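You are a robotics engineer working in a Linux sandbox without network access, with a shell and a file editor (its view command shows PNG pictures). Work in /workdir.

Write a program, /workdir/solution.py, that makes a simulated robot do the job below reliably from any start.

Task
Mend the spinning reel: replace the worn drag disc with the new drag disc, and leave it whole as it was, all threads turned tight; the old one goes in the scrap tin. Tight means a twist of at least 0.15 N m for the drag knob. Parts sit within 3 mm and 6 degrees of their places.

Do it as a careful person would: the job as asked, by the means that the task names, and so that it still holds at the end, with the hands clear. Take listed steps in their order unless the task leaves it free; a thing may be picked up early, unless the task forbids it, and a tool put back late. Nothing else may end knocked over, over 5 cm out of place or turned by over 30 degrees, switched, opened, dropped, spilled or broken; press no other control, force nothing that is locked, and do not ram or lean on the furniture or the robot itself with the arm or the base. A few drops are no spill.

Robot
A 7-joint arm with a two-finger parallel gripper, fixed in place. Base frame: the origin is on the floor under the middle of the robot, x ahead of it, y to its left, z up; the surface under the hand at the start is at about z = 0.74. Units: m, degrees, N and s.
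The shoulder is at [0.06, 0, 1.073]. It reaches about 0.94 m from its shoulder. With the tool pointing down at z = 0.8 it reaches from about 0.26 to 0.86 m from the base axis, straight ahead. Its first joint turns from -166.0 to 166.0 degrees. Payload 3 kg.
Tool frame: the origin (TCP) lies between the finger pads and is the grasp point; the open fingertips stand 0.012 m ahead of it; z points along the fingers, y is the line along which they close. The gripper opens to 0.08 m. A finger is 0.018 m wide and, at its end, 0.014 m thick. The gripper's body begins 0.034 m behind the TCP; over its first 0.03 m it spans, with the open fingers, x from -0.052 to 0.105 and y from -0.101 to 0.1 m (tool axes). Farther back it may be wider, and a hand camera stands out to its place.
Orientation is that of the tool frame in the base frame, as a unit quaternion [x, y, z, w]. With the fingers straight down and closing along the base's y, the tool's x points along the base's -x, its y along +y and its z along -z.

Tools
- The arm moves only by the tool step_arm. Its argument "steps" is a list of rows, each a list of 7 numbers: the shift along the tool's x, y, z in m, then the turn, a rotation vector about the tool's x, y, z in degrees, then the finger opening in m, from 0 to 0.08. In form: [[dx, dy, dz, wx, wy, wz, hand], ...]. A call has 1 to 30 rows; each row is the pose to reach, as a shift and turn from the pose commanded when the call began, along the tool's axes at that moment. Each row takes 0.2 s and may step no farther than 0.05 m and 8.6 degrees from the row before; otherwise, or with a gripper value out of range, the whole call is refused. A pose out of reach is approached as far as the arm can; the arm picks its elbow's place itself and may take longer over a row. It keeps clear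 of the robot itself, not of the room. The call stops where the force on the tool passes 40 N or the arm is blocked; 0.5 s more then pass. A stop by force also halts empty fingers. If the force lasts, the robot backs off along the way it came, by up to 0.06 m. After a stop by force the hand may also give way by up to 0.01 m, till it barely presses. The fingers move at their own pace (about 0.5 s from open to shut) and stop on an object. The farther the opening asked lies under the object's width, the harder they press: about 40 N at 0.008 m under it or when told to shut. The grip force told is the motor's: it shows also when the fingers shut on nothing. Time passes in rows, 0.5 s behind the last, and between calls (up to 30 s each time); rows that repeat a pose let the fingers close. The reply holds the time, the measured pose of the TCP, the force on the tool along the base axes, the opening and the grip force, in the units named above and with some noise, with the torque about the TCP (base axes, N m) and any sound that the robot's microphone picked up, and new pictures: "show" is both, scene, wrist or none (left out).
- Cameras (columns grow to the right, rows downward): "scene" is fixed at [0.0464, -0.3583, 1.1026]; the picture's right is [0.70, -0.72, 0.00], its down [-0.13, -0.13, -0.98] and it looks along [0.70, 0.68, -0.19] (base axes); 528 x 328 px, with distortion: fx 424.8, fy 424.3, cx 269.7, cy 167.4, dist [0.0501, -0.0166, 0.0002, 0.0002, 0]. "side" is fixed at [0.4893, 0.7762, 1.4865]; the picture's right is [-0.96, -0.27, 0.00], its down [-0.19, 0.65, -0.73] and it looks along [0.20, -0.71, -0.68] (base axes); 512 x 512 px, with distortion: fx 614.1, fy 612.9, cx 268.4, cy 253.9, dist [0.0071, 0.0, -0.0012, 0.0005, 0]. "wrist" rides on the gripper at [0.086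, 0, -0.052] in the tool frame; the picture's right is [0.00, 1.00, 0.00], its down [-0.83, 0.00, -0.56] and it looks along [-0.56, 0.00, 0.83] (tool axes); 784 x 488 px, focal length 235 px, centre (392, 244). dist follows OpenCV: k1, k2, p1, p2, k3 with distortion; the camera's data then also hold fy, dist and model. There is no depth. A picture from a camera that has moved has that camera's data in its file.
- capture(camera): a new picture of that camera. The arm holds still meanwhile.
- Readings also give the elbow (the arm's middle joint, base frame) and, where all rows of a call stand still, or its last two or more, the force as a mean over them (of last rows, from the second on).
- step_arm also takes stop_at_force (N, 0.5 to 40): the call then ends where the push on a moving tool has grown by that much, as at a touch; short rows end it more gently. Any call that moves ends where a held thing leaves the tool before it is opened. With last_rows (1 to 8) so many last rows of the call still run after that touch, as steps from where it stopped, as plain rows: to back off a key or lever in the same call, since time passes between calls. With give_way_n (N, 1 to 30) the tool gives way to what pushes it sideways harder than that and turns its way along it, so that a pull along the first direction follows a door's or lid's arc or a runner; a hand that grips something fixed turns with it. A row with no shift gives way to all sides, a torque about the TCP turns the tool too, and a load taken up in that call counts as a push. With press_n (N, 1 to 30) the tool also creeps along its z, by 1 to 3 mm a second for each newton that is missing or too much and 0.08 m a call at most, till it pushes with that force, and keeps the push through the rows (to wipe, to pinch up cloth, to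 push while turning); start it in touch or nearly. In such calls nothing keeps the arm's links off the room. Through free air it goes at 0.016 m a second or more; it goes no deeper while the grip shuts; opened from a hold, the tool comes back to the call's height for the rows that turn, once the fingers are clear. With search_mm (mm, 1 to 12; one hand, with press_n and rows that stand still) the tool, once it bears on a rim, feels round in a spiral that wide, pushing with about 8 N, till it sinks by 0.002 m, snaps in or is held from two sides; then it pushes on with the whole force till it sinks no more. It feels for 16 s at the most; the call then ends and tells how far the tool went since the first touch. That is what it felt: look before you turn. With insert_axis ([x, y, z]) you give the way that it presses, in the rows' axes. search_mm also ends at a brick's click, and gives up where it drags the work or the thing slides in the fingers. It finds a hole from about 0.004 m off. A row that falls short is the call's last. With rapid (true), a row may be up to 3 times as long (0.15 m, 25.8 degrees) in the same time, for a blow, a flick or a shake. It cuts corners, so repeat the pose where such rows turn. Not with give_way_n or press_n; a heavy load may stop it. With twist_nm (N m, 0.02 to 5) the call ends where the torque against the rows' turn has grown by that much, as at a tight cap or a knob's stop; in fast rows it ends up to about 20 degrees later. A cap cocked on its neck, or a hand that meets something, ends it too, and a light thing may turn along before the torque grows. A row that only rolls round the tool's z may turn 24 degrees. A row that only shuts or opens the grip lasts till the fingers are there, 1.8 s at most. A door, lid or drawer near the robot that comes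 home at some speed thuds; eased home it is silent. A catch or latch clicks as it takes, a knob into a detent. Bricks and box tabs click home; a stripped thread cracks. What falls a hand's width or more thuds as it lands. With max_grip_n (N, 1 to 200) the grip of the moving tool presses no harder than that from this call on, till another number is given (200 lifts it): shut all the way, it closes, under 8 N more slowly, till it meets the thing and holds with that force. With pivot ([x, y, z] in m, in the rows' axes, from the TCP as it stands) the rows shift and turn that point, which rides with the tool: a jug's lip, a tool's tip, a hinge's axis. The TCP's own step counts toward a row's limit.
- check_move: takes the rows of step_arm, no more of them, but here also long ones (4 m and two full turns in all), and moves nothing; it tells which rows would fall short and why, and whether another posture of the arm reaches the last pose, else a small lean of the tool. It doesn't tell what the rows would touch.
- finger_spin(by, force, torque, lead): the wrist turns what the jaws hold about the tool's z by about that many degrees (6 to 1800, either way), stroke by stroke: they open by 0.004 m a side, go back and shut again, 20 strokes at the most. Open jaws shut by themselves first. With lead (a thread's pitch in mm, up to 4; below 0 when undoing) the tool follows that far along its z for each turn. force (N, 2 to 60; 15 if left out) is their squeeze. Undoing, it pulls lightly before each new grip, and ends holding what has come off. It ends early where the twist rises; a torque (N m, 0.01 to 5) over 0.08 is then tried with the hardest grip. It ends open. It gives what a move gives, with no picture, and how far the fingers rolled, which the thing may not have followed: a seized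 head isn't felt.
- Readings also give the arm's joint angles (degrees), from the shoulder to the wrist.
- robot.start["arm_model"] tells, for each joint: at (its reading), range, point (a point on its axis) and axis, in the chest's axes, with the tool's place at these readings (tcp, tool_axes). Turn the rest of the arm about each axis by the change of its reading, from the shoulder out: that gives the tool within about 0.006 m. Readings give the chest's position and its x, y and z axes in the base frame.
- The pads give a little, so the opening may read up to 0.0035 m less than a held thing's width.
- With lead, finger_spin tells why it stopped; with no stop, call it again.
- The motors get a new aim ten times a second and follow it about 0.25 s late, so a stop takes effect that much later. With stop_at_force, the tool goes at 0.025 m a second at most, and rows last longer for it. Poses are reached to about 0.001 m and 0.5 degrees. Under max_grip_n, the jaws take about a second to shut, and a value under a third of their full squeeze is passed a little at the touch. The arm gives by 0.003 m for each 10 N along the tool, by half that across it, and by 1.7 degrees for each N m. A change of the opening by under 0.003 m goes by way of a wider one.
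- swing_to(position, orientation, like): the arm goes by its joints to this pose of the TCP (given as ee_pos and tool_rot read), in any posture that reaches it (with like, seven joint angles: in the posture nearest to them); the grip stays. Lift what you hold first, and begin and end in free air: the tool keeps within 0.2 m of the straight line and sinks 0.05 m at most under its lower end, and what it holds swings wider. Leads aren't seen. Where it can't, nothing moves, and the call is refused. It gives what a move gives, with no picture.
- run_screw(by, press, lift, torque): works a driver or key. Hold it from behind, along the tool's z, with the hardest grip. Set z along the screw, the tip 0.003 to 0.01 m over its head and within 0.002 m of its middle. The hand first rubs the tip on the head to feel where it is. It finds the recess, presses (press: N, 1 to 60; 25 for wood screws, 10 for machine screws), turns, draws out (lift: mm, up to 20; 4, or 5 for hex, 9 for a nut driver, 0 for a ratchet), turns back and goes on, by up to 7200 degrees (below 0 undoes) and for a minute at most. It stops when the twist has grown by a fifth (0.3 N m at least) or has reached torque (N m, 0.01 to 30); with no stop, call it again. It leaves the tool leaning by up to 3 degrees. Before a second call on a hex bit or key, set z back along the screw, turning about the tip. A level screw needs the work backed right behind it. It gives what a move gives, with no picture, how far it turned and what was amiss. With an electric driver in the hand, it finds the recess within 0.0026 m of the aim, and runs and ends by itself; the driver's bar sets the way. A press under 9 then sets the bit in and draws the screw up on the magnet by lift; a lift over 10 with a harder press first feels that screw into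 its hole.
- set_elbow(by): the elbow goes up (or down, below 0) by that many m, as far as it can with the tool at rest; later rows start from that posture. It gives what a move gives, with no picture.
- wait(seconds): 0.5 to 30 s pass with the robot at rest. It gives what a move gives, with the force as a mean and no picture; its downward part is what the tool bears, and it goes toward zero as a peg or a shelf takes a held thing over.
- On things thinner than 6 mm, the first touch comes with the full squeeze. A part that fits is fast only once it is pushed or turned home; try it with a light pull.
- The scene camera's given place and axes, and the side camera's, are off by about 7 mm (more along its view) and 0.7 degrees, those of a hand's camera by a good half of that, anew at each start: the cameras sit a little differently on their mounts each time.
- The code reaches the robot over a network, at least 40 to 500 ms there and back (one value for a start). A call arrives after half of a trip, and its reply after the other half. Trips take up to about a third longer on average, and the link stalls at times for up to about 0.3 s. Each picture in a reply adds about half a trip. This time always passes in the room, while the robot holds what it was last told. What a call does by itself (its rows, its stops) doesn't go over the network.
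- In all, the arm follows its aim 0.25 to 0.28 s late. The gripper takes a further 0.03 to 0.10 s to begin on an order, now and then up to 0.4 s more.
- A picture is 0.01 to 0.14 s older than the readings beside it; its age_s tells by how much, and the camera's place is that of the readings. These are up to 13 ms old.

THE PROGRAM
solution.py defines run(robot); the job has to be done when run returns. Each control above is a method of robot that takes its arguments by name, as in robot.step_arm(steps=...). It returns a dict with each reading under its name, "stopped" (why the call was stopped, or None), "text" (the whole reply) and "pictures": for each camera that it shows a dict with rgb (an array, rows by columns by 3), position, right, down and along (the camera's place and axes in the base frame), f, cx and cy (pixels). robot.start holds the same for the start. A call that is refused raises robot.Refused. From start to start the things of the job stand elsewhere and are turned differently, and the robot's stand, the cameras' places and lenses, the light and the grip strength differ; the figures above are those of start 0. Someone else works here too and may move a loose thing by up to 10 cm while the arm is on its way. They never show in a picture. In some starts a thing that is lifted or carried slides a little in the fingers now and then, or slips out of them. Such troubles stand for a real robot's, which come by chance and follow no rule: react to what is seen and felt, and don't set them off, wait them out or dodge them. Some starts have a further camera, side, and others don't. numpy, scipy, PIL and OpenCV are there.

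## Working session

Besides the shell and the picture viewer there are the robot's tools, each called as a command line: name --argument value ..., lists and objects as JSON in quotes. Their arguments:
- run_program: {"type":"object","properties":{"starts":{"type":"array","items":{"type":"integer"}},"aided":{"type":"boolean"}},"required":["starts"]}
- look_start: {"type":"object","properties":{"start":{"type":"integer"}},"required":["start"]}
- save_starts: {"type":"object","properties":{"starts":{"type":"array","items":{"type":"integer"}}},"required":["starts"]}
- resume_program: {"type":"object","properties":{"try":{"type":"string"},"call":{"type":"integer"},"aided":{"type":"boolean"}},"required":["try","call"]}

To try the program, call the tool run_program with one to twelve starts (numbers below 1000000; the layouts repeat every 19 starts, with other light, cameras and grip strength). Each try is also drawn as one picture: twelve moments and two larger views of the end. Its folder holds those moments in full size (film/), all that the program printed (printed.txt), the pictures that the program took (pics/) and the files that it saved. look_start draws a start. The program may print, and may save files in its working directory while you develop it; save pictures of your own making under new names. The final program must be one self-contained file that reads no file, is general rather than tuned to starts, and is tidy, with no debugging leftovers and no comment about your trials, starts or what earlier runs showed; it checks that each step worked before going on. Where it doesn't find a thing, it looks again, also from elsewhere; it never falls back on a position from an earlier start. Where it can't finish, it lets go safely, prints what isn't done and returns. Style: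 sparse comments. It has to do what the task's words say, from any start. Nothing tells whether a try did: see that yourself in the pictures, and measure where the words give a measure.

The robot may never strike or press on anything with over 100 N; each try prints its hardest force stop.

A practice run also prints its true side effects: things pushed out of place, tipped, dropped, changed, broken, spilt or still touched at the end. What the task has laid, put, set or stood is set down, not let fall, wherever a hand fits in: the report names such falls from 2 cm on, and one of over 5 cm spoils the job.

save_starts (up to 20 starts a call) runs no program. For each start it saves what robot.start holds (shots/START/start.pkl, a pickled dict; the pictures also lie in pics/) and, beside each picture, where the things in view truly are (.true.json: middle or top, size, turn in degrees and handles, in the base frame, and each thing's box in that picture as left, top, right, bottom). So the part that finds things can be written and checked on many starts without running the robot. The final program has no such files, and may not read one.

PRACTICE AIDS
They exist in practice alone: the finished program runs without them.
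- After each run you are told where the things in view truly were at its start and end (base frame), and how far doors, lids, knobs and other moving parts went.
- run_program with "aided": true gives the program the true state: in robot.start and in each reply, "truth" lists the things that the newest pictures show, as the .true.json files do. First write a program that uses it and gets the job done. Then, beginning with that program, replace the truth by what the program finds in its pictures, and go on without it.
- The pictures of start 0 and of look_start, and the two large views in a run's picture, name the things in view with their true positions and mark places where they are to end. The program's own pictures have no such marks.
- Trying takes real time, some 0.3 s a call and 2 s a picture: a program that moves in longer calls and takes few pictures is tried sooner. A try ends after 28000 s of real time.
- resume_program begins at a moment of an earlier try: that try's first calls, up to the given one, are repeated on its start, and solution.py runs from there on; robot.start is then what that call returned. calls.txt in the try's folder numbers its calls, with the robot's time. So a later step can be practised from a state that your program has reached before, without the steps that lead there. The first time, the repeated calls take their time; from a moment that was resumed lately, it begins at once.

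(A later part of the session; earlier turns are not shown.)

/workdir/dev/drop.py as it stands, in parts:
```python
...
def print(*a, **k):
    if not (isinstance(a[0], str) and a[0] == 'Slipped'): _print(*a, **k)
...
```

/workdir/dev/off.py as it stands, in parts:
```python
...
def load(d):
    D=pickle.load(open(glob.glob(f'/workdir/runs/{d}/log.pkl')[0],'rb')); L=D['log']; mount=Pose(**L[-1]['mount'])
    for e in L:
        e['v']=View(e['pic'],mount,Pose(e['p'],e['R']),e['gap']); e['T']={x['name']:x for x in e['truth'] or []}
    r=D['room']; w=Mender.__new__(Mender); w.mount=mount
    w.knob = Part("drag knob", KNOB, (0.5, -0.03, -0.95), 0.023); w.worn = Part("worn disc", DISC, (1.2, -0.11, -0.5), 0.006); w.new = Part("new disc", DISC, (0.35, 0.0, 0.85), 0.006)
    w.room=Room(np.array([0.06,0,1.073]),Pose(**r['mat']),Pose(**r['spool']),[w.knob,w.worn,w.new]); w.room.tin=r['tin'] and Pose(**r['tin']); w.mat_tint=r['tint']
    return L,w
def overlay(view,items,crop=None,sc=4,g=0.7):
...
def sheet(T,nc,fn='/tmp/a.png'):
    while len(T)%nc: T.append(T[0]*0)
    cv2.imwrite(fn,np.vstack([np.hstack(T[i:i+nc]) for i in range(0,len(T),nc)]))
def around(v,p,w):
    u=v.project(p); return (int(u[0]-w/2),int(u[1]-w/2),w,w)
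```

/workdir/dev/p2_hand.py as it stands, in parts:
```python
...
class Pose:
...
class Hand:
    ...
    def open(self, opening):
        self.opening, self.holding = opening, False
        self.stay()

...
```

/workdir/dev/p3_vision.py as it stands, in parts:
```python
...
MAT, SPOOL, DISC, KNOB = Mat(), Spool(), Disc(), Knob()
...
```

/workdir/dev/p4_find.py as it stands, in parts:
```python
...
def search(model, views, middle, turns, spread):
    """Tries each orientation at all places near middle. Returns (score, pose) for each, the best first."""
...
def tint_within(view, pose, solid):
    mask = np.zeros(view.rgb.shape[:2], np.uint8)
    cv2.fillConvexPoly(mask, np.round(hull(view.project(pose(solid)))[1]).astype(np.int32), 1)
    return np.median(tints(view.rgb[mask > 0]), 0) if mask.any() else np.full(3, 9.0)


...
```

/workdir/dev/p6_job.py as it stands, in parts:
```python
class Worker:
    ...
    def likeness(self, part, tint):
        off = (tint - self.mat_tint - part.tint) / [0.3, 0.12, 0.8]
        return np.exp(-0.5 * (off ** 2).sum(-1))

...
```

```bash
cd /workdir/dev; cat > v3.py <<'E'
from off import *
L,w=load('026_start0'); T=[]
pose=Pose(w.room.spool(np.array([-0.0154,-0.0922,-0.134])),np.eye(3))
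for i in (206,207,208,212):
    v=L[i]['v']; T.append(overlay(v,[(DISC,pose)],around(v,pose.p,130),sc=3))
del L
L,w=load('026_start11')
for i in (44,45,49,50):
    v=L[i]['v']; c=np.array(L[i]['T']['new drag disc']['centre'])
    if i<46:
        f=search(DISC,[L[44]['v'],L[45]['v']],c,DISC.rests,[0.004]*3)[0][1]; print(tint_within(v,f,DISC.body)-w.mat_tint, [w.likeness(p,tint_within(v,f,DISC.body)) for p in (w.new,w.worn)])
    else: f=Pose(w.room.spool(np.array([0.0013,0.0205,0.0192])),np.eye(3))
    T.append(overlay(v,[(DISC,f)] if i<46 else [],around(v,f.p,130),sc=3))
sheet(T,4)
E
python3 v3.py; cd ../runs; show(){ awk -v a=$2 -v b=$3 '$1>=a && $1<=b' 026_start$1/steps.txt | cut -c1-175; echo; }; show 11 1290 1440; show 16 985 1342
```

```text
[ 0.76  0.02 -0.19] [np.float64(0.16613313142992225), np.float64(0.18482848310358985)]
[ 0.86  0.02 -0.32] [np.float64(0.07960090068165075), np.float64(0.27172781669661444)]
 1292 still_there True drag [-165.3    0.2 -138.4] tilt 0 | true tilt 0 [-1.4  0.4  0.8] [0.8] #154
 1295 still_there True drag [-165.6    0.3 -138.2] tilt 0 | true tilt 0 [-1.7  0.5  1. ] [0.82] #155
 1298 take True yaw -0 lean 0 gap 0.0109 held [ 0.5  0.  10.5] [0.82] #155
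 1313 !! Slipped in travel [-144.2    0.3   67.7]
 1332 recognise NO at [ 0.  0. 29.] drag | true tilt 0 [ -69.9    0.1 -129.2] [0.31, 0.38, 0.37, 0.32, 0.35] #158
 1348 recognise drag [ -69.9   -0.6 -142.5] tilt 178 | true tilt 0 [  0.   -0.7 -13.3] [0.74, 0.74, 0.74, 0.75, 0.72] #161
 1359 still_there False drag [ -69.9   -0.6 -142.5] tilt 178 | true tilt 0 [  0.   -0.7 -13.3] [0.13] #162
 1362 take False yaw 2 lean 30 gap 0.0498 held  [0.13] #162
 1373 recognise drag [ -69.8   -0.5 -142.7] tilt 179 | true tilt 0 [  0.1  -0.5 -13.5] [0.75, 0.72, 0.75, 0.72, 0.72] #164
 1384 still_there False drag [ -69.8   -0.5 -142.7] tilt 179 | true tilt 0 [  0.1  -0.5 -13.5] [0.17] #165
 1386 take False yaw -0 lean 30 gap 0.0498 held  [0.17] #165
 1398 recognise drag [ -70.    -0.7 -142.3] tilt 179 | true tilt 0 [ -0.1  -0.7 -13. ] [0.73, 0.74, 0.71, 0.72, 0.73] #167
 1408 still_there False drag [ -70.    -0.7 -142.3] tilt 179 | true tilt 0 [ -0.1  -0.7 -13. ] [0.1] #168
 1411 take False yaw 4 lean 30 gap 0.0498 held  [0.1] #168
 1422 recognise drag [ -70.    -0.5 -142.5] tilt 179 | true tilt 0 [ -0.1  -0.5 -13.3] [0.72, 0.73, 0.72, 0.72, 0.71] #170
 1433 still_there False drag [ -70.    -0.5 -142.5] tilt 179 | true tilt 0 [ -0.1  -0.5 -13.3] [0.11] #171
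 1436 take False yaw 1 lean 30 gap 0.0498 held  [0.11] #171

  986 !! Slipped in travel [-48.9   0.4  68.4]
 1008 recognise drag [-130.3   -4.7 -139. ] tilt 124 | true tilt 122 [ 0.1 -0.4  0.8] [0.86, 0.45, 0.39, 0.49, 0.41] #92
 1016 still_there True drag [-130.1   -4.8 -138.9] tilt 118 | true tilt 122 [ 0.4 -0.5  0.9] [0.72] #93
 1022 still_there True drag [-131.2   -4.6 -138.9] tilt 117 | true tilt 122 [-0.8 -0.3  0.9] [0.58] #94
 1026 still_there True drag [-130.8   -4.5 -138.7] tilt 119 | true tilt 122 [-0.4 -0.3  1.1] [0.7] #95
 1029 take True yaw -13 lean 24 gap 0.0335 held [6.8 0.  3.4] [0.7] #95
 1046       stop: row 11: the force on the tool changed b z 0.7606 [-0.3 -0.1  0. ] -0.01
 1050 lower_and_release True drag [-165.7   -0.5 -127.4] tilt 47 | true tilt 122 [-35.2   3.8  12.4]  #95
 1066 recognise drag [-156.2  -16.4 -138.6] tilt 122 | true tilt 122 [-0.8 -0.1  1.2] [0.91, 0.83, 0.76, 0.45, 0.5] #97
 1076 still_there True drag [-155.5  -17.  -138.6] tilt 121 | true tilt 122 [-0.  -0.7  1.2] [0.92] #98
 1082 still_there True drag [-155.5  -16.6 -138.7] tilt 117 | true tilt 122 [-0.  -0.3  1.1] [0.98] #99
 1085 take True yaw 121 lean 10 gap 0.0334 held [6.2 0.  5.9] [0.98] #99
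 1098       stop: row 16: the force on the tool changed b z 0.7585 [-0.6  0.1  0.1] -0.03
 1102 lower_and_release True drag [-165.5    0.3 -131.6] tilt 59 | true tilt 122 [-10.1  16.6   8.2]  #99
 1117 recognise drag [-155.5  -17.6 -138.8] tilt 122 | true tilt 122 [-0.1 -0.3  1. ] [0.9, 0.8, 0.41, 0.83, 0.8] #101
 1127 still_there True drag [-155.1  -17.1 -138.8] tilt 123 | true tilt 122 [0.4 0.2 1. ] [0.96] #102
 1133 still_there True drag [-154.9  -17.3 -138.8] tilt 118 | true tilt 122 [0.5 0.1 1. ] [0.92] #103
 1137 still_there True drag [-155.   -17.2 -138.9] tilt 118 | true tilt 122 [0.4 0.2 0.9] [0.93] #104
 1140 take True yaw 116 lean 0 gap 0.0334 held [5.4 0.  5.8] [0.93] #104
 1152       stop: row 15: the force on the tool changed b z 0.7584 [-0.6  0.8  0.7] -0.03
 1156 lower_and_release True drag [-164.7    0.5 -132.3] tilt 70 | true tilt 122 [-9.2 17.9  7.5]  #104
 1172 recognise drag [-160.4   -9.5 -138.7] tilt 123 | true tilt 122 [ 0.1 -0.2  1.1] [0.92, 0.87, 0.92, 0.86, 0.44] #106
 1182 still_there True drag [-159.7   -9.7 -138.6] tilt 121 | true tilt 122 [ 0.7 -0.4  1.2] [0.93] #107
 1188 still_there True drag [-159.9   -9.7 -138.6] tilt 117 | true tilt 122 [ 0.6 -0.4  1.2] [0.98] #108
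 1192 still_there True drag [-159.8   -9.8 -138.6] tilt 116 | true tilt 122 [ 0.6 -0.5  1.1] [0.96] #109
 1194 take True yaw 114 lean 10 gap 0.0338 held [5.8 0.  5.6] [0.96] #109
 1207       stop: row 15: the force on the tool changed b z 0.7588 [-0.2  0.3  0.6] -0.02
 1211 lower_and_release True drag [-165.3    0.1 -131.4] tilt 58 | true tilt 122 [-4.8  9.4  8.4]  #109
 1230 recognise drag [-165.9    1.5 -132.1] tilt 123 | true tilt 65 [-0.5  1.8  0.7] [0.66, 0.65, 0.62, 0.45, 0.59] #111
 1238 still_there True drag [-166.4    2.2 -132.2] tilt 123 | true tilt 65 [-1.   2.5  0.6] [0.33] #112
 1244 still_there False drag [-166.4    2.2 -132.2] tilt 123 | true tilt 65 [-1.   2.5  0.6] [0.21] #113
 1248 take False yaw -67 lean 30 gap 0.0494 held  [0.21] #113
 1258 recognise drag [-165.9    0.3 -130.3] tilt 77 | true tilt 65 [-0.4  0.7  2.5] [0.63, 0.63, 0.5, 0.7, 0.59] #115
 1268 still_there True drag [-163.7   -3.9 -130.6] tilt 74 | true tilt 65 [ 1.7 -3.6  2.2] [0.53] #116
 1274 still_there True drag [-163.5   -3.7 -130.6] tilt 73 | true tilt 65 [ 2.  -3.4  2.2] [0.54] #117
 1277 take True yaw 117 lean 18 gap 0.0337 held [5.7 0.  0.5] [0.54] #117
 1292 lower_and_release True drag [-165.4    0.2 -130.3] tilt 7 | true tilt 65 [0.1 0.6 2.5]  #117
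 1311 recognise drag [-165.8    0.2 -139. ] tilt 0 | true tilt 0 [ 0.7 -0.5  0.8] [1.0, 1.0, 1.0, 0.99, 1.0] #119
 1318 still_there True drag [-165.9    0.9 -139.1] tilt 0 | true tilt 0 [0.6 0.2 0.7] [0.91] #120
 1324 still_there True drag [-166.     0.5 -139. ] tilt 0 | true tilt 0 [ 0.4 -0.2  0.8] [0.62] #121
 1327 take True yaw 28 lean 0 gap 0.0115 held [ 0.4  0.  11.7] [0.62] #121
 1338       stop: row 15: the force on the tool changed b z 0.7633 [ 0.7 -0.2  0.3] -0.05
 1342 lower_and_release True drag [-165.3    0.4 -139.2] tilt 0 | true tilt 0 [ 1.1 -0.2  0.6]  #121
 1342 DROP ok drag knob in [-130.5   -4.3 -139.8] tilt 122 355 s
```

View /tmp/a.png

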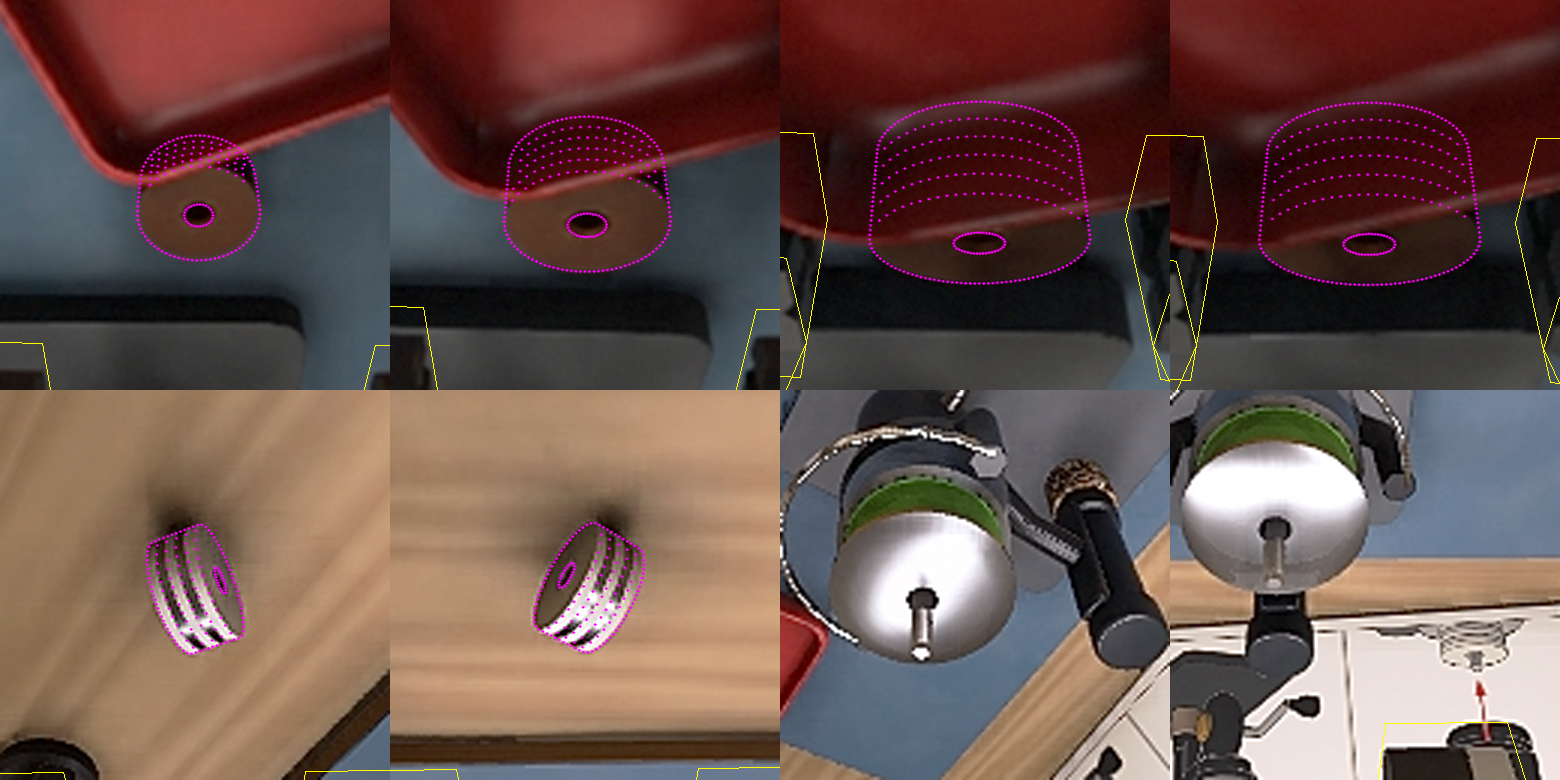

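```bash
cd /workdir/runs; show(){ awk -v a=$2 -v b=$3 '$1>=a && $1<=b' 026_start$1/steps.txt | grep -v "still_there True" | cut -c1-175; echo; }; show 16 1635 2009; show 2 1200 1298;  show 2 1850 2188; show 4 575 716; show 7 920 1116; show 7 1365 1508; show 9 650 765
```

```text
 1639 !! Slipped in travel [-154.2  -80.1  -83. ]
 1661 recognise drag [-142.3  -61.5 -138.7] tilt 122 | true tilt 122 [ 0.1 -0.2  1.1] [0.89, 0.89, 0.59, 0.43, 0.71] #150
 1682 take True yaw 82 lean -12 gap 0.0335 held [-6.5  0.   5.1] [0.87] #153
 1698 lower_and_release True drag [-164.8    0.7 -126.3] tilt 79 | true tilt 122 [-22.3  62.   13.4]  #153
 1710 recognise drag [-159.8    4.8 -138.7] tilt 121 | true tilt 122 [-0.3  0.1  1.1] [0.89, 0.89, 0.58, 0.42, 0.44] #155
 1731 take True yaw 40 lean -12 gap 0.0336 held [-7.  0.  5.] [0.81] #158
 1746 lower_and_release True drag [-166.6   -0.4 -126.1] tilt 79 | true tilt 122 [-7.2 -5.1 13.7]  #158
 1757 recognise drag [-152.     9.9 -138.3] tilt 121 | true tilt 122 [-0.6  0.2  1.5] [0.89, 0.89, 0.52, 0.88, 0.89] #160
 1778 take True yaw 40 lean -12 gap 0.0337 held [-6.4  0.   5.4] [0.76] #163
 1793 lower_and_release True drag [-165.6   -0.1 -127.2] tilt 76 | true tilt 122 [-14.2  -9.8  12.6]  #163
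 1805 recognise drag [-155.5    8.1 -138.4] tilt 121 | true tilt 122 [-0.1 -0.5  1.4] [0.91, 0.92, 0.9, 0.9, 0.5] #165
 1824 take True yaw 45 lean -12 gap 0.0335 held [-6.2  0.   4.9] [0.82] #167
 1838 lower_and_release True drag [-165.6   -0.3 -126. ] tilt 77 | true tilt 122 [-10.2  -9.   13.8]  #167
 1850 recognise drag [-153.    17.  -139.2] tilt 122 | true tilt 122 [ 0.4 -0.7  0.6] [0.44, 0.45, 0.4, 0.44, 0.94] #169
 1870 take True yaw 60 lean 0 gap 0.0336 held [-5.1  0.   5.5] [0.86] #171
 1885 lower_and_release True drag [-165.5    0.6 -127.9] tilt 91 | true tilt 122 [-12.1 -17.1  11.9]  #171
 1897 recognise NO at [-165.5    0.6 -127.9] drag | true tilt 122 [-129.5   10.7 -139.8] [0.29, 0.33, 0.31, 0.26, 0.3] #173
 1916 recognise drag [-129.2    9.7 -139.4] tilt 122 | true tilt 122 [ 0.3 -1.   0.4] [0.8, 0.46, 0.52, 0.46, 0.42] #176
 1936 take True yaw 13 lean 24 gap 0.0338 held [6.6 0.  3.2] [0.74] #179
 1952       stop: row 14: the force on the tool changed b z 0.7562 [-0.7  0.5  0.4] 0.03
 1956 lower_and_release True drag [-204.8    0.9 -131.8] tilt 47 | true tilt 122 [-75.4  -9.8   8. ]  #179
 1972 recognise drag [-212.4    5.  -139. ] tilt 0 | true tilt 0 [ 0.1 -0.6  0.8] [0.95, 0.95, 0.95, 0.95, 0.99] #181
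 1994 take True yaw 58 lean 0 gap 0.0113 held [ 0.8  0.  10.2] [0.91] #184
 2004       stop: row 14: the force on the tool changed b z 0.7624 [ 0.2  0.  -0.1] -0.01
 2009 lower_and_release True drag [-204.6    0.8 -138.5] tilt 0 | true tilt 0 [ 7.9 -4.9  1.2]  #184
 2009 DROP ok drag knob out [-142.4  -61.3 -139.8] tilt 122 370 s

 1204 !! Slipped in travel [-20.5   0.8  68.5]
 1224 recognise drag [-188.6   -7.9 -138.8] tilt 124 | true tilt 122 [-0.4 -0.3 -0.3] [0.93, 0.58, 0.56, 0.57, 0.47] #124
 1242 take True yaw -40 lean 24 gap 0.0337 held [6.7 0.  4.3] [0.75] #127
 1254       stop: row 13: the force on the tool changed b z 0.7565 [0.2 0.3 1.3] -0.03
 1257 lower_and_release True drag [-204.4    0.7 -130.9] tilt 47 | true tilt 122 [-17.6  -5.4   7.5]  #127
 1266 recognise drag [-196.5   -5.7 -139. ] tilt 0 | true tilt 0 [ 0.4  0.7 -0.5] [1.0, 1.0, 0.67, 1.0, 1.0] #129
 1284 take True yaw 49 lean 0 gap 0.0112 held [ 0.5  0.  10.2] [0.87] #132
 1294       stop: row 15: the force on the tool changed b z 0.7610 [-0.5 -0.6  0.7] 0.01
 1298 lower_and_release True drag [-204.6    1.3 -138.7] tilt 0 | true tilt 0 [-10.3  -0.2  -0.2]  #132
 1298 DROP ok drag knob in [-188.1   -7.9 -138.5] tilt 122 94 s

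 1852 !! Slipped in travel [-4.7  0.3 67.8]
 1871 recognise drag [-105.    36.1 -132.3] tilt 26 | true tilt 28 [-0.5 -0.1  0.1] [0.9, 0.76, 0.68, 0.92, 0.52] #201
 1915 take False yaw 178 lean -48 gap 0.0493 held  [0.99] #203
 1934 recognise drag [-104.7   35.8 -132.8] tilt 27 | true tilt 28 [-0.1 -0.  -0.3] [0.95, 0.96, 0.82, 0.75, 0.59] #205
 1979 take False yaw 178 lean -48 gap 0.0493 held  [0.99] #208
 1998 recognise drag [-104.9   35.9 -132.7] tilt 27 | true tilt 28 [-0.3 -0.1 -0.2] [0.93, 0.71, 0.93, 0.83, 0.88] #210
 2043 take False yaw 178 lean -48 gap 0.0498 held  [0.98] #213
 2061 recognise drag [-105.    36.  -132.3] tilt 27 | true tilt 28 [-0.4 -0.1  0.2] [0.94, 0.68, 0.94, 0.83, 0.49] #215
 2104 take False yaw 178 lean -48 gap 0.0499 held  [0.99] #217
 2123 recognise drag [-105.    35.9 -132.5] tilt 27 | true tilt 28 [-0.4 -0.3 -0. ] [0.94, 0.68, 0.92, 0.84, 0.59] #219
 2137 take True yaw 0 lean 10 gap 0.0327 held [-4.3  0.  -1.5] [0.71] #221
 2150 lower_and_release True drag [-164.6    0.7 -134.9] tilt 3 | true tilt 28 [-17.5 -67.3  -2.4]  #221
 2160 recognise drag [-164.6   -0.  -139. ] tilt 0 | true tilt 0 [-0.   0.3 -0.5] [1.0, 1.0, 1.0, 1.0, 1.0] #223
 2174 take True yaw -30 lean 0 gap 0.0114 held [ 0.3  0.  10.7] [0.73] #225
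 2184       stop: row 15: the force on the tool changed b z 0.7615 [ 0.3 -0.4  0.1] -0.03
 2188 lower_and_release True drag [-164.2    1.1 -138.7] tilt 1 | true tilt 0 [-0.5  1.3 -0.2]  #225
 2188 DROP ok drag knob in [-104.6   35.8 -132.5] tilt 28 336 s

  578 !! Slipped in travel [ 0.5  0.8 67.6]
  596 recognise drag [-166.6  -47.1 -139. ] tilt 122 | true tilt 122 [-0.1  0.3  0.5] [0.97, 0.97, 0.59, 0.96, 0.55] #62
  611 take True yaw 85 lean 10 gap 0.0335 held [6.3 0.  5.1] [0.97] #64
  624       stop: row 15: the force on the tool changed b z 0.7581 [ 0.1  0.  -0.6] 0.02
  627 lower_and_release True drag [-164.1  -49.5 -131.3] tilt 59 | true tilt 122 [3.4 0.3 8.3]  #64
  642 recognise drag [-164.2  -49.5 -130.9] tilt 73 | true tilt 65 [0.2 0.3 1.7] [0.69, 0.62, 0.73, 0.78, 0.55] #66
  661 take True yaw 173 lean 18 gap 0.0333 held [ 6.   0.  -0.4] [0.84] #68
  674 lower_and_release True drag [-204.3  -49.5 -128.9] tilt 2 | true tilt 65 [-28.1 -28.1   3.7]  #68
  689 recognise drag [-207.3  -52.4 -139. ] tilt 0 | true tilt 0 [-0.2 -0.2  0.6] [1.0, 1.0, 1.0, 1.0, 1.0] #70
  704 take True yaw 71 lean 0 gap 0.0110 held [ 0.1  0.  11.2] [0.87] #72
  713       stop: row 14: the force on the tool changed b z 0.7629 [-0.5  0.5  0.9] -0.02
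  716 lower_and_release True drag [-204.1  -49.5 -138.9] tilt 0 | true tilt 0 [0.  4.  0.7]  #72
  716 DROP ok drag knob in [-166.7  -47.4 -139.6] tilt 122 139 s

  920 !! Slipped in travel [-160.7    6.    69.1]
  940 recognise drag [-123.5    1.8 -138.8] tilt 179 | true tilt 180 [ 0.7 -0.2  0.2] [0.73, 0.73, 0.73, 0.58, 0.46] #92
  958 take True yaw 44 lean 24 gap 0.0327 held [ 5.4  0.  11.5] [0.81] #95
  976 lower_and_release True drag [-164.8  149.8 -130.9] tilt 107 | true tilt 180 [-133.    75.5    8.1]  #95
  987 recognise drag [-172.4  152.6 -139.2] tilt 123 | true tilt 122 [-0.4  0.2 -0.2] [0.91, 0.9, 0.91, 0.55, 0.45] #97
 1002 take True yaw 53 lean 10 gap 0.0334 held [6.4 0.  4.6] [0.96] #99
 1017 lower_and_release True drag [-165.2  150.8 -128.8] tilt 58 | true tilt 122 [ 6.   4.  10.2]  #99
 1028 recognise drag [-175.1  134.9 -139.7] tilt 132 | true tilt 122 [ 2.2  6.7 -0.7] [0.29, 0.29, 0.35, 0.43, 0.16] #101
 1036 still_there False drag [-175.1  134.9 -139.7] tilt 132 | true tilt 122 [ 2.2  6.7 -0.7] [0.19] #102
 1038 take False yaw -14 lean -48 gap 0.0497 held  [0.19] #102
 1048 recognise drag [-181.7  131.5 -139. ] tilt 123 | true tilt 122 [-0.1 -0.3 -0.1] [0.89, 0.89, 0.45, 0.66, 0.9] #104
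 1065 take True yaw -116 lean -36 gap 0.0333 held [-7.   0.   2.1] [0.86] #106
 1079 lower_and_release True drag [-205.   150.9 -124.1] tilt 58 | true tilt 122 [-30.3  -3.   14.9]  #106
 1088 recognise drag [-210.4  169.1 -139. ] tilt 0 | true tilt 0 [ 0.1  0.  -0. ] [1.0, 1.0, 0.43, 1.0, 1.0] #108
 1102 take True yaw 12 lean 0 gap 0.0115 held [ 0.3  0.  11.3] [0.68] #110
 1112       stop: row 15: the force on the tool changed b z 0.7624 [-0.2 -0.1 -0.7] 0.00
 1116 lower_and_release True drag [-204.9  150.2 -138.9] tilt 0 | true tilt 0 [17.3 -9.5  0.1]  #110
 1116 DROP ok drag knob out [-123.8    2.4 -139. ] tilt 180 195 s

 1367 !! Slipped in travel [ 1.  -0.5 67.5]
 1387 recognise drag [-122.5   34.6 -138.9] tilt 122 | true tilt 122 [ 0.3 -0.3  0.1] [0.71, 0.42, 0.39, 0.37, 0.3] #141
 1406 take True yaw 9 lean 0 gap 0.0221 held [-0.4  0.   5.3] [0.7] #144
 1416       stop: row 10: the force on the tool changed b z 0.7616 [-0.3 -0.4  0.3] 0.04
 1420 lower_and_release True drag [-165.3  150.6 -133.7] tilt 122 | true tilt 122 [-112.    51.7    5.3]  #144
 1429 recognise drag [-166.5  157.6 -139.3] tilt 123 | true tilt 122 [ 0.3 -0.1 -0.3] [0.9, 0.9, 0.55, 0.37, 0.47] #146
 1450 take True yaw 99 lean -48 gap 0.0336 held [-7.4  0.  -0.2] [0.91] #149
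 1464 lower_and_release True drag [-165.3  151.  -121.6] tilt 44 | true tilt 122 [ 5.8 -3.9 17.4]  #149
 1474 recognise drag [-177.8  149.  -139. ] tilt 0 | true tilt 0 [ 0.3 -0.2 -0. ] [0.98, 0.98, 0.5, 0.92, 0.45] #151
 1494 take True yaw 99 lean 0 gap 0.0114 held [ 0.3  0.  10.5] [0.99] #154
 1504       stop: row 13: the force on the tool changed b z 0.7615 [ 0.1 -0.7  0. ] 0.04
 1508 lower_and_release True drag [-164.   150.4 -139. ] tilt 1 | true tilt 0 [ 9.1 10.6  0. ]  #154
 1508 DROP ok drag knob in [-122.5   34.9 -139. ] tilt 122 141 s

  653 !! Slipped in travel [-36.6  -0.3  67.1]
  673 recognise NO at [-0.  0. 29.] drag | true tilt 122 [-311.9   97.  -139.3] [0.35, 0.32, 0.32, 0.37, 0.3] #60
  692 recognise drag [-311.4   97.1 -139.3] tilt 122 | true tilt 122 [0.4 0.1 0.1] [0.92, 0.92, 0.61, 0.48, 0.56] #63
  708 take True yaw 44 lean -48 gap 0.0336 held [-7.8  0.   0. ] [0.69] #65
  722 lower_and_release True drag [-204.6   -1.  -122. ] tilt 44 | true tilt 122 [107.1 -98.3  17.3]  #65
  732 recognise drag [-216.3  -11.2 -139. ] tilt 0 | true tilt 0 [ 0.3 -0.4  0.3] [1.0, 1.0, 0.81, 0.95, 1.0] #67
  751 take True yaw 137 lean 0 gap 0.0109 held [ 0.4  0.  10.3] [0.98] #69
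  761       stop: row 15: the force on the tool changed b z 0.7615 [ 0.4 -0.3  0.9] 0.02
  765 lower_and_release True drag [-204.9   -1.4 -139.1] tilt 0 | true tilt 0 [11.7  9.4  0.2]  #69
  765 DROP ok drag knob in [-311.9   97.  -139.3] tilt 122 112 s
```

```bash
cd /workdir/runs; awk '$1>=1871 && $1<=1980' 026_start2/steps.txt | cut -c1-175; grep -n -B3 -A3 "40\.\|passed\|blocked" 026_start2/steps.txt | grep -i stop: | grep -v "changed" | head; grep -h "stop:" 026_*/steps.txt | sed 's/.*stop: row [0-9]*: //' | cut -c1-28 | sort | uniq -c; head -5 026_start2/calls.txt; awk '$2>=1871 && $2<=1920' 026_start2/calls.txt | cut -c1-150 | head -30
```

```text
 1871 recognise drag [-105.    36.1 -132.3] tilt 26 | true tilt 28 [-0.5 -0.1  0.1] [0.9, 0.76, 0.68, 0.92, 0.52] #201
 1887 still_there True drag [-104.8   35.5 -132.4] tilt 28 | true tilt 28 [ 0.1 -0.3  0.1] [0.99] #202
 1910 still_there True drag [-104.8   35.8 -132.5] tilt 30 | true tilt 28 [-0.2 -0.2  0. ] [0.99] #203
 1915 take False yaw 178 lean -48 gap 0.0493 held  [0.99] #203
 1934 recognise drag [-104.7   35.8 -132.8] tilt 27 | true tilt 28 [-0.1 -0.  -0.3] [0.95, 0.96, 0.82, 0.75, 0.59] #205
 1949 still_there True drag [-104.8   35.4 -132.8] tilt 28 | true tilt 28 [ 0.1 -0.5 -0.3] [1.0] #206
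 1971 still_there True drag [-105.    35.7 -132.9] tilt 30 | true tilt 28 [-0.3 -0.3 -0.4] [0.99] #207
 1974 still_there True drag [-104.9   35.8 -132.9] tilt 30 | true tilt 28 [-0.2 -0.2 -0.5] [0.99] #208
 1979 take False yaw 178 lean -48 gap 0.0493 held  [0.99] #208
186: 1446       stop: row 13: the force on the tool passed it z 0.7650 [-1.   0.3  0.4] -0.01
    110 the force on the tool change
      1 the force on the tool passed
      7 the held thing left the tool
1 5.0 s step_arm
2 6.2 s wait
3 6.3 s capture
4 10.5 s step_arm
5 11.7 s wait
996 1871.2 s wait
997 1871.4 s capture
998 1879.7 s step_arm
999 1883.8 s step_arm
1000 1885.7 s step_arm
1001 1886.9 s wait
1002 1887.0 s capture
1003 1889.4 s step_arm
1004 1890.7 s step_arm
1005 1892.0 s step_arm
1006 1893.2 s step_arm
1007 1894.5 s step_arm
1008 1895.8 s step_arm
1009 1897.1 s step_arm
1010 1898.4 s step_arm
1011 1899.6 s step_arm
1012 1900.7 s step_arm
1013 1902.0 s step_arm
1014 1903.1 s step_arm
1015 1904.2 s step_arm
1016 1905.5 s step_arm
1017 1906.7 s step_arm
1018 1907.8 s step_arm
1019 1908.9 s step_arm
1020 1910.0 s wait
1021 1910.2 s capture
1022 1912.7 s step_arm
1023 1914.4 s step_arm
1024 1915.4 s step_arm
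1025 1918.3 s step_arm
```

```bash
cd /workdir/runs; grep -h "take " 026_*/steps.txt | awk '{print $3, "yaw", int(($5+202.5)/45)*45-180, "lean", $7}' | sort | uniq -c | sort -k6,6n -k4,4n | awk '{printf "%s %s y%s l%s | ", $1,$2,$4,$6} END{print ""}'; python3 -c "
import pickle,glob
d=pickle.load(open(glob.glob('/workdir/shots/*/start.pkl')[0],'rb')); print(d.keys()); print(d['arm_model'])"
```

```text
1 True y-90 l-48 | 1 True y-45 l-48 | 1 False y0 l-48 | 1 True y45 l-48 | 1 True y90 l-48 | 4 False y180 l-48 | 1 True y-135 l-36 | 2 False y-45 l-36 | 1 False y0 l-12 | 1 False y45 l-12 | 4 True y45 l-12 | 1 True y90 l-12 | 1 True y-180 l0 | 4 False y-180 l0 | 2 True y-135 l0 | 1 True y-90 l0 | 5 True y-45 l0 | 1 FAILED y0 l[ | 4 False y0 l0 | 147 True y0 l0 | 16 True y45 l0 | 5 False y90 l0 | 14 True y90 l0 | 8 True y135 l0 | 1 True y180 l0 | 2 False y180 l0 | 2 False y-90 l10 | 2 True y-90 l10 | 4 True y0 l10 | 1 True y45 l10 | 9 True y90 l10 | 16 False y90 l10 | 2 True y135 l10 | 1 True y-180 l18 | 1 False y-90 l18 | 1 True y-90 l18 | 4 True y0 l18 | 2 True y45 l18 | 1 True y135 l18 | 1 True y180 l18 | 1 True y-90 l24 | 2 True y-45 l24 | 1 False y0 l24 | 6 True y0 l24 | 3 True y45 l24 | 2 True y90 l24 | 1 False y180 l24 | 1 False y-45 l30 | 8 True y0 l30 | 11 False y0 l30 | 1 True y45 l30 | 
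dict_keys(['stopped', 'text', 'time', 'ee_pos', 'tool_rot', 'force', 'wrist_torque', 'finger_gap', 'grip_force', 'joint angles', 'elbow', 'chest position', 'chest axes', 'pictures', 'arm_model'])
{'at': [8.34, -14.99, -28.17, 125.62, -7.56, 67.88, -16.14], 'range': [[-164.0, 164.0], [-99.0, 99.0], [-164.0, 164.0], [6.0, 174.0], [-164.0, 164.0], [-33.0, 179.0], [-209.0, 119.0]], 'point': [[0.06, 0.0, 0.0], [0.06, 0.0, 0.0], [-0.0209, -0.0119, 0.3052], [0.0543, -0.0402, 0.3241], [0.4225, -0.158, 0.255], [0.4225, -0.158, 0.255], [0.507, -0.1825, 0.1479]], 'axis': [[0.0, 0.0, 1.0], [-0.1451, 0.9894, 0.0], [-0.256, -0.0375, 0.966], [0.3232, 0.9384, 0.1221], [0.8897, -0.2574, -0.3771], [0.278, 0.9606, 0.0003], [-0.0006, 0.0005, -1.0]], 'slides': [False, False, False, False, False, False, False], 'tcp': [0.5069, -0.1824, 0.0479], 'tool_axes': [[-1.0, 0.0001, 0.0006], [0.0001, 1.0, 0.0005], [-0.0006, 0.0005, -1.0]]}
```

```bash
cd /workdir/runs; show(){ awk -v a=$2 -v b=$3 '$1>=a && $1<=b' 026_start$1/steps.txt | cut -c1-175; echo; }; show 2 1405 1490; show 0 975 1170; show 1 1440 1600; grep -l check_move ../dev/*.py; grep -h -i "short" */printed.txt | head -5 | cut -c1-400
```

```text
 1405 take True yaw -2 lean 0 gap 0.0261 held [-0.   0.   7.2] [0.73] #147
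 1415 !! Slipped in travel [-3.4  2.6 68.5]
 1434 recognise new  [ -65.4   43.4 -134. ] tilt 0 | true tilt 0 [ 0.3  0.1 -0.5] [0.6, 0.63, 0.86, 0.86, 0.87] #150
 1442 still_there True new  [ -65.1   43.1 -133.8] tilt 0 | true tilt 0 [ 0.7  0.1 -0.3] [0.81] #151
 1446       stop: row 13: the force on the tool passed it z 0.7650 [-1.   0.3  0.4] -0.01
 1449 take False yaw -15 lean 24 gap 0.0439 held  [0.81] #151
 1460 recognise new  [ -65.6   43.4 -134. ] tilt 0 | true tilt 0 [ 0.1 -0.  -0.5] [0.48, 0.79, 0.72, 0.83, 0.83] #153
 1468 still_there True new  [ -64.9   42.9 -133.8] tilt 0 | true tilt 0 [ 1.   0.1 -0.4] [0.84] #154
 1473 still_there True new  [ -65.2   43.2 -133.7] tilt 0 | true tilt 0 [ 0.6  0.2 -0.2] [0.56] #155
 1476 take True yaw -8 lean 30 gap 0.0264 held [4.8 0.  8.1] [0.56] #155
 1488 lower_and_release True new  [-164.2  100.5 -135.9] tilt 0 | true tilt 0 [-109.9  -29.5   -2.4]  #155

  979 !! Slipped in travel [ -24.6 -156.5   67.4]
 1000 recognise worn [ -13.8 -105.  -134. ] tilt 0 | true tilt 0 [-0.4 -0.1  0.8] [0.29, 0.47, 0.48, 0.38, 0.32] #99
 1008 still_there True worn [ -13.5 -105.3 -134. ] tilt 0 | true tilt 0 [-0.1 -0.3  0.8] [0.35] #100
 1013 still_there False worn [ -13.5 -105.3 -134. ] tilt 0 | true tilt 0 [-0.1 -0.3  0.8] [0.28] #101
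 1017 take False yaw 87 lean 0 gap 0.0440 held  [0.28] #101
 1025 recognise worn [ -13.6 -104.9 -134. ] tilt 0 | true tilt 0 [-0.2  0.1  0.8] [0.41, 0.48, 0.48, 0.49, 0.38] #103
 1034 still_there True worn [ -13.6 -104.9 -134. ] tilt 0 | true tilt 0 [-0.2  0.1  0.8] [0.38] #104
 1040 still_there False worn [ -13.6 -104.9 -134. ] tilt 0 | true tilt 0 [-0.2  0.1  0.8] [0.28] #105
 1043 take False yaw 91 lean 0 gap 0.0351 held  [0.28] #105
 1051 recognise worn [ -13.6 -105.  -134. ] tilt 0 | true tilt 0 [-0.2 -0.   0.8] [0.43, 0.51, 0.51, 0.39, 0.5] #107
 1063 still_there True worn [ -13.5 -104.9 -134.1] tilt 0 | true tilt 0 [-0.1  0.1  0.7] [0.52] #108
 1068 still_there True worn [ -13.4 -105.1 -134.1] tilt 0 | true tilt 0 [ 0.  -0.2  0.7] [0.46] #109
 1076 take True yaw 19 lean 18 gap 0.0278 held [-2.2  0.  15.5] [0.46] #109
 1081 !! Slipped in travel [ -71.2 -107.2   67.6]
 1100 recognise worn [ -48.8  -64.3 -128.7] tilt 27 | true tilt 152 [ 0.6 -0.3  0.1] [0.8, 0.81, 0.8, 0.79, 0.81] #112
 1109 still_there True worn [ -48.8  -64.3 -128.7] tilt 29 | true tilt 152 [ 0.6 -0.3  0.1] [0.54] #113
 1115 still_there True worn [ -48.6  -64.1 -128.6] tilt 29 | true tilt 152 [ 0.8 -0.1  0.2] [0.46] #114
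 1118 still_there True worn [ -48.7  -64.2 -128.5] tilt 29 | true tilt 152 [ 0.7 -0.2  0.3] [0.44] #115
 1120 take True yaw 61 lean 18 gap 0.0274 held [0.6 0.  2.6] [0.44] #115
 1123 !! Slipped in pick [-54.1 -72.7 -91.6]
 1143 recognise worn [ -51.3  -69.1 -134. ] tilt 0 | true tilt 180 [0.  0.9 0.8] [0.76, 0.77, 0.77, 0.77, 0.77] #118
 1150 still_there True worn [ -51.7  -69.7 -133.9] tilt 0 | true tilt 180 [-0.3  0.3  0.9] [0.68] #119
 1156 still_there True worn [ -51.8  -69.6 -133.9] tilt 0 | true tilt 180 [-0.4  0.3  0.9] [0.44] #120
 1159 take True yaw 43 lean 18 gap 0.0271 held [2.6 0.  7.4] [0.44] #120

 1453 !! Slipped in travel [ 64.9 123.8 -38.6]
 1476 recognise worn [  39.6   88.  -134. ] tilt 0 | true tilt 180 [-0.6 -0.   0.3] [0.78, 0.79, 0.78, 0.78, 0.8] #184
 1491 still_there True worn [  39.9   87.6 -134. ] tilt 0 | true tilt 180 [-0.4 -0.4  0.3] [0.69] #185
 1494       stop: row 9: the force on the tool changed by z 0.7815 [-0.4 -0.4  0.9] 0.00
 1496 take False yaw -72 lean 10 gap 0.0348 held  [0.69] #185
 1506 recognise worn [  39.8   88.  -134. ] tilt 0 | true tilt 180 [-0.4 -0.   0.3] [0.86, 0.85, 0.86, 0.85, 0.87] #187
 1519 still_there True worn [  39.8   87.8 -134.1] tilt 0 | true tilt 180 [-0.4 -0.2  0.2] [0.68] #188
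 1522       stop: row 8: the force on the tool changed by z 0.7814 [ 0.5 -0.9 -0.4] 0.01
 1524 take False yaw -72 lean 10 gap 0.0346 held  [0.68] #188
 1534 recognise worn [  39.9   88.1 -134. ] tilt 0 | true tilt 180 [-0.3  0.1  0.3] [0.85, 0.85, 0.86, 0.88, 0.85] #190
 1545 still_there True worn [  39.9   87.7 -134. ] tilt 0 | true tilt 180 [-0.3 -0.4  0.3] [0.68] #191
 1548       stop: row 8: the force on the tool changed by z 0.7819 [0.5 0.5 1. ] -0.01
 1550 take False yaw -76 lean 18 gap 0.0346 held  [0.68] #191
 1561 recognise worn [  39.8   88.3 -134. ] tilt 0 | true tilt 180 [-0.4  0.3  0.3] [0.86, 0.84, 0.86, 0.88, 0.83] #193
 1573 still_there True worn [  39.8   88.1 -134. ] tilt 0 | true tilt 180 [-0.4  0.1  0.3] [0.68] #194
 1578 still_there True worn [  40.    87.8 -134.1] tilt 0 | true tilt 180 [-0.2 -0.2  0.2] [0.66] #195
 1581 still_there True worn [  39.8   87.8 -134.1] tilt 0 | true tilt 180 [-0.4 -0.2  0.2] [0.65] #196
 1583 take True yaw -78 lean 10 gap 0.0270 held [1.8 0.  9.5] [0.65] #196
 1599       stop: row 15: the force on the tool changed b z 0.7553 [ 0.7 -0.1  0.3] 0.02
```

```bash
cd /workdir/runs; show(){ awk -v a=$2 -v b=$3 '$1>=a && $1<=b' 026_start$1/steps.txt | cut -c1-175; echo; }; show 4 1050 1180; show 1 860 960; cd ../dev; python3 - <<'E'
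import cv2,numpy as np,glob
T=[]
for s in (1,4,11,2):
    im=cv2.imread(f'/workdir/runs/026_start{s}/film.png'); T.append(im[600:1000,0:640])
cv2.imwrite('/tmp/a.png',np.vstack([np.hstack(T[:2]),np.hstack(T[2:])]))
E
```

```text
 1053       stop: row 14: the force on the tool changed b z 0.7626 [-1.1 -0.3  0.2] 0.04
 1056 lower_and_release True drag [-164.   -49.7 -138.6] tilt 0  #112
 1056 DROP ok drag knob out unseen 101 s
 1065 recognise worn [-164.4 -149.  -144. ] tilt 0 [0.78, 0.77, 0.78, 0.78, 0.77] #114
 1070 still_there True worn [-164.2 -148.9 -144.1] tilt 0 [0.69] #115
 1075 still_there True worn [-164.2 -149.  -144.2] tilt 0 [0.57] #116
 1078 take True yaw 1 lean 0 gap 0.0268 held [0.6 0.  8.2] [0.57] #116
 1090 !! Slipped in travel [ 0.7 -0.6 68.6]
 1108 recognise worn [-0.   0.1  6. ] tilt 0 | true tilt 180 [0.1 0.5 0.6] [0.79, 0.79, 0.78, 0.79, 0.79] #119
 1117 still_there True worn [ 0.3 -0.1  6. ] tilt 0 | true tilt 180 [0.5 0.6 0.6] [0.75] #120
 1122 still_there True worn [ 0.4 -0.2  5.9] tilt 0 | true tilt 180 [0.6 0.6 0.5] [0.59] #121
 1124 take True yaw -4 lean 0 gap 0.0263 held [0.1 0.  7.9] [0.59] #121
 1138       stop: row 7: the force on the tool changed by z 0.7616 [ 0.3 -0.4  0.3] -0.01
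 1141 lower_and_release False worn | true tilt 180 [-0.5 -0.1  5.4]  #121
 1150       stop: row 8: the force on the tool changed by z 0.7616 [-0.1  0.2  0.8] 0.00
 1153 lower_and_release False worn | true tilt 180 [-0.5 -0.1  5.4]  #121
 1153 DROP FAILED worn disc out [-0.5 -0.1  5.4] tilt 180 there is no free place for the worn disc now [-0.5 -0.1  5.4] tilt 180
 1170 !! Slipped in travel [-161.   -13.9  -97.2]

  869 !! Slipped in travel [-28.8   0.4  67.7]
  888 recognise NO at [ 0. -0. 29.] drag | true tilt 73 [-244.8  109.2 -872.3] [0.4, 0.34, 0.36, 0.38, 0.32] #92
  914 recognise NO at [-375.   -81.5 -137. ] drag | true tilt 73 [-244.8  109.2 -872.3] [0.36, 0.32, 0.3, 0.22, 0.28] #97
  926 recognise NO at [-375.   -49.5 -137. ] drag | true tilt 73 [-244.8  109.2 -872.3] [0.3, 0.28, 0.29, 0.27, 0.23] #99
  946 recognise NO at [-379.1 -259.5 -137. ] drag | true tilt 73 [-244.8  109.2 -872.3] [0.33, 0.33, 0.32, 0.29, 0.31] #102
```

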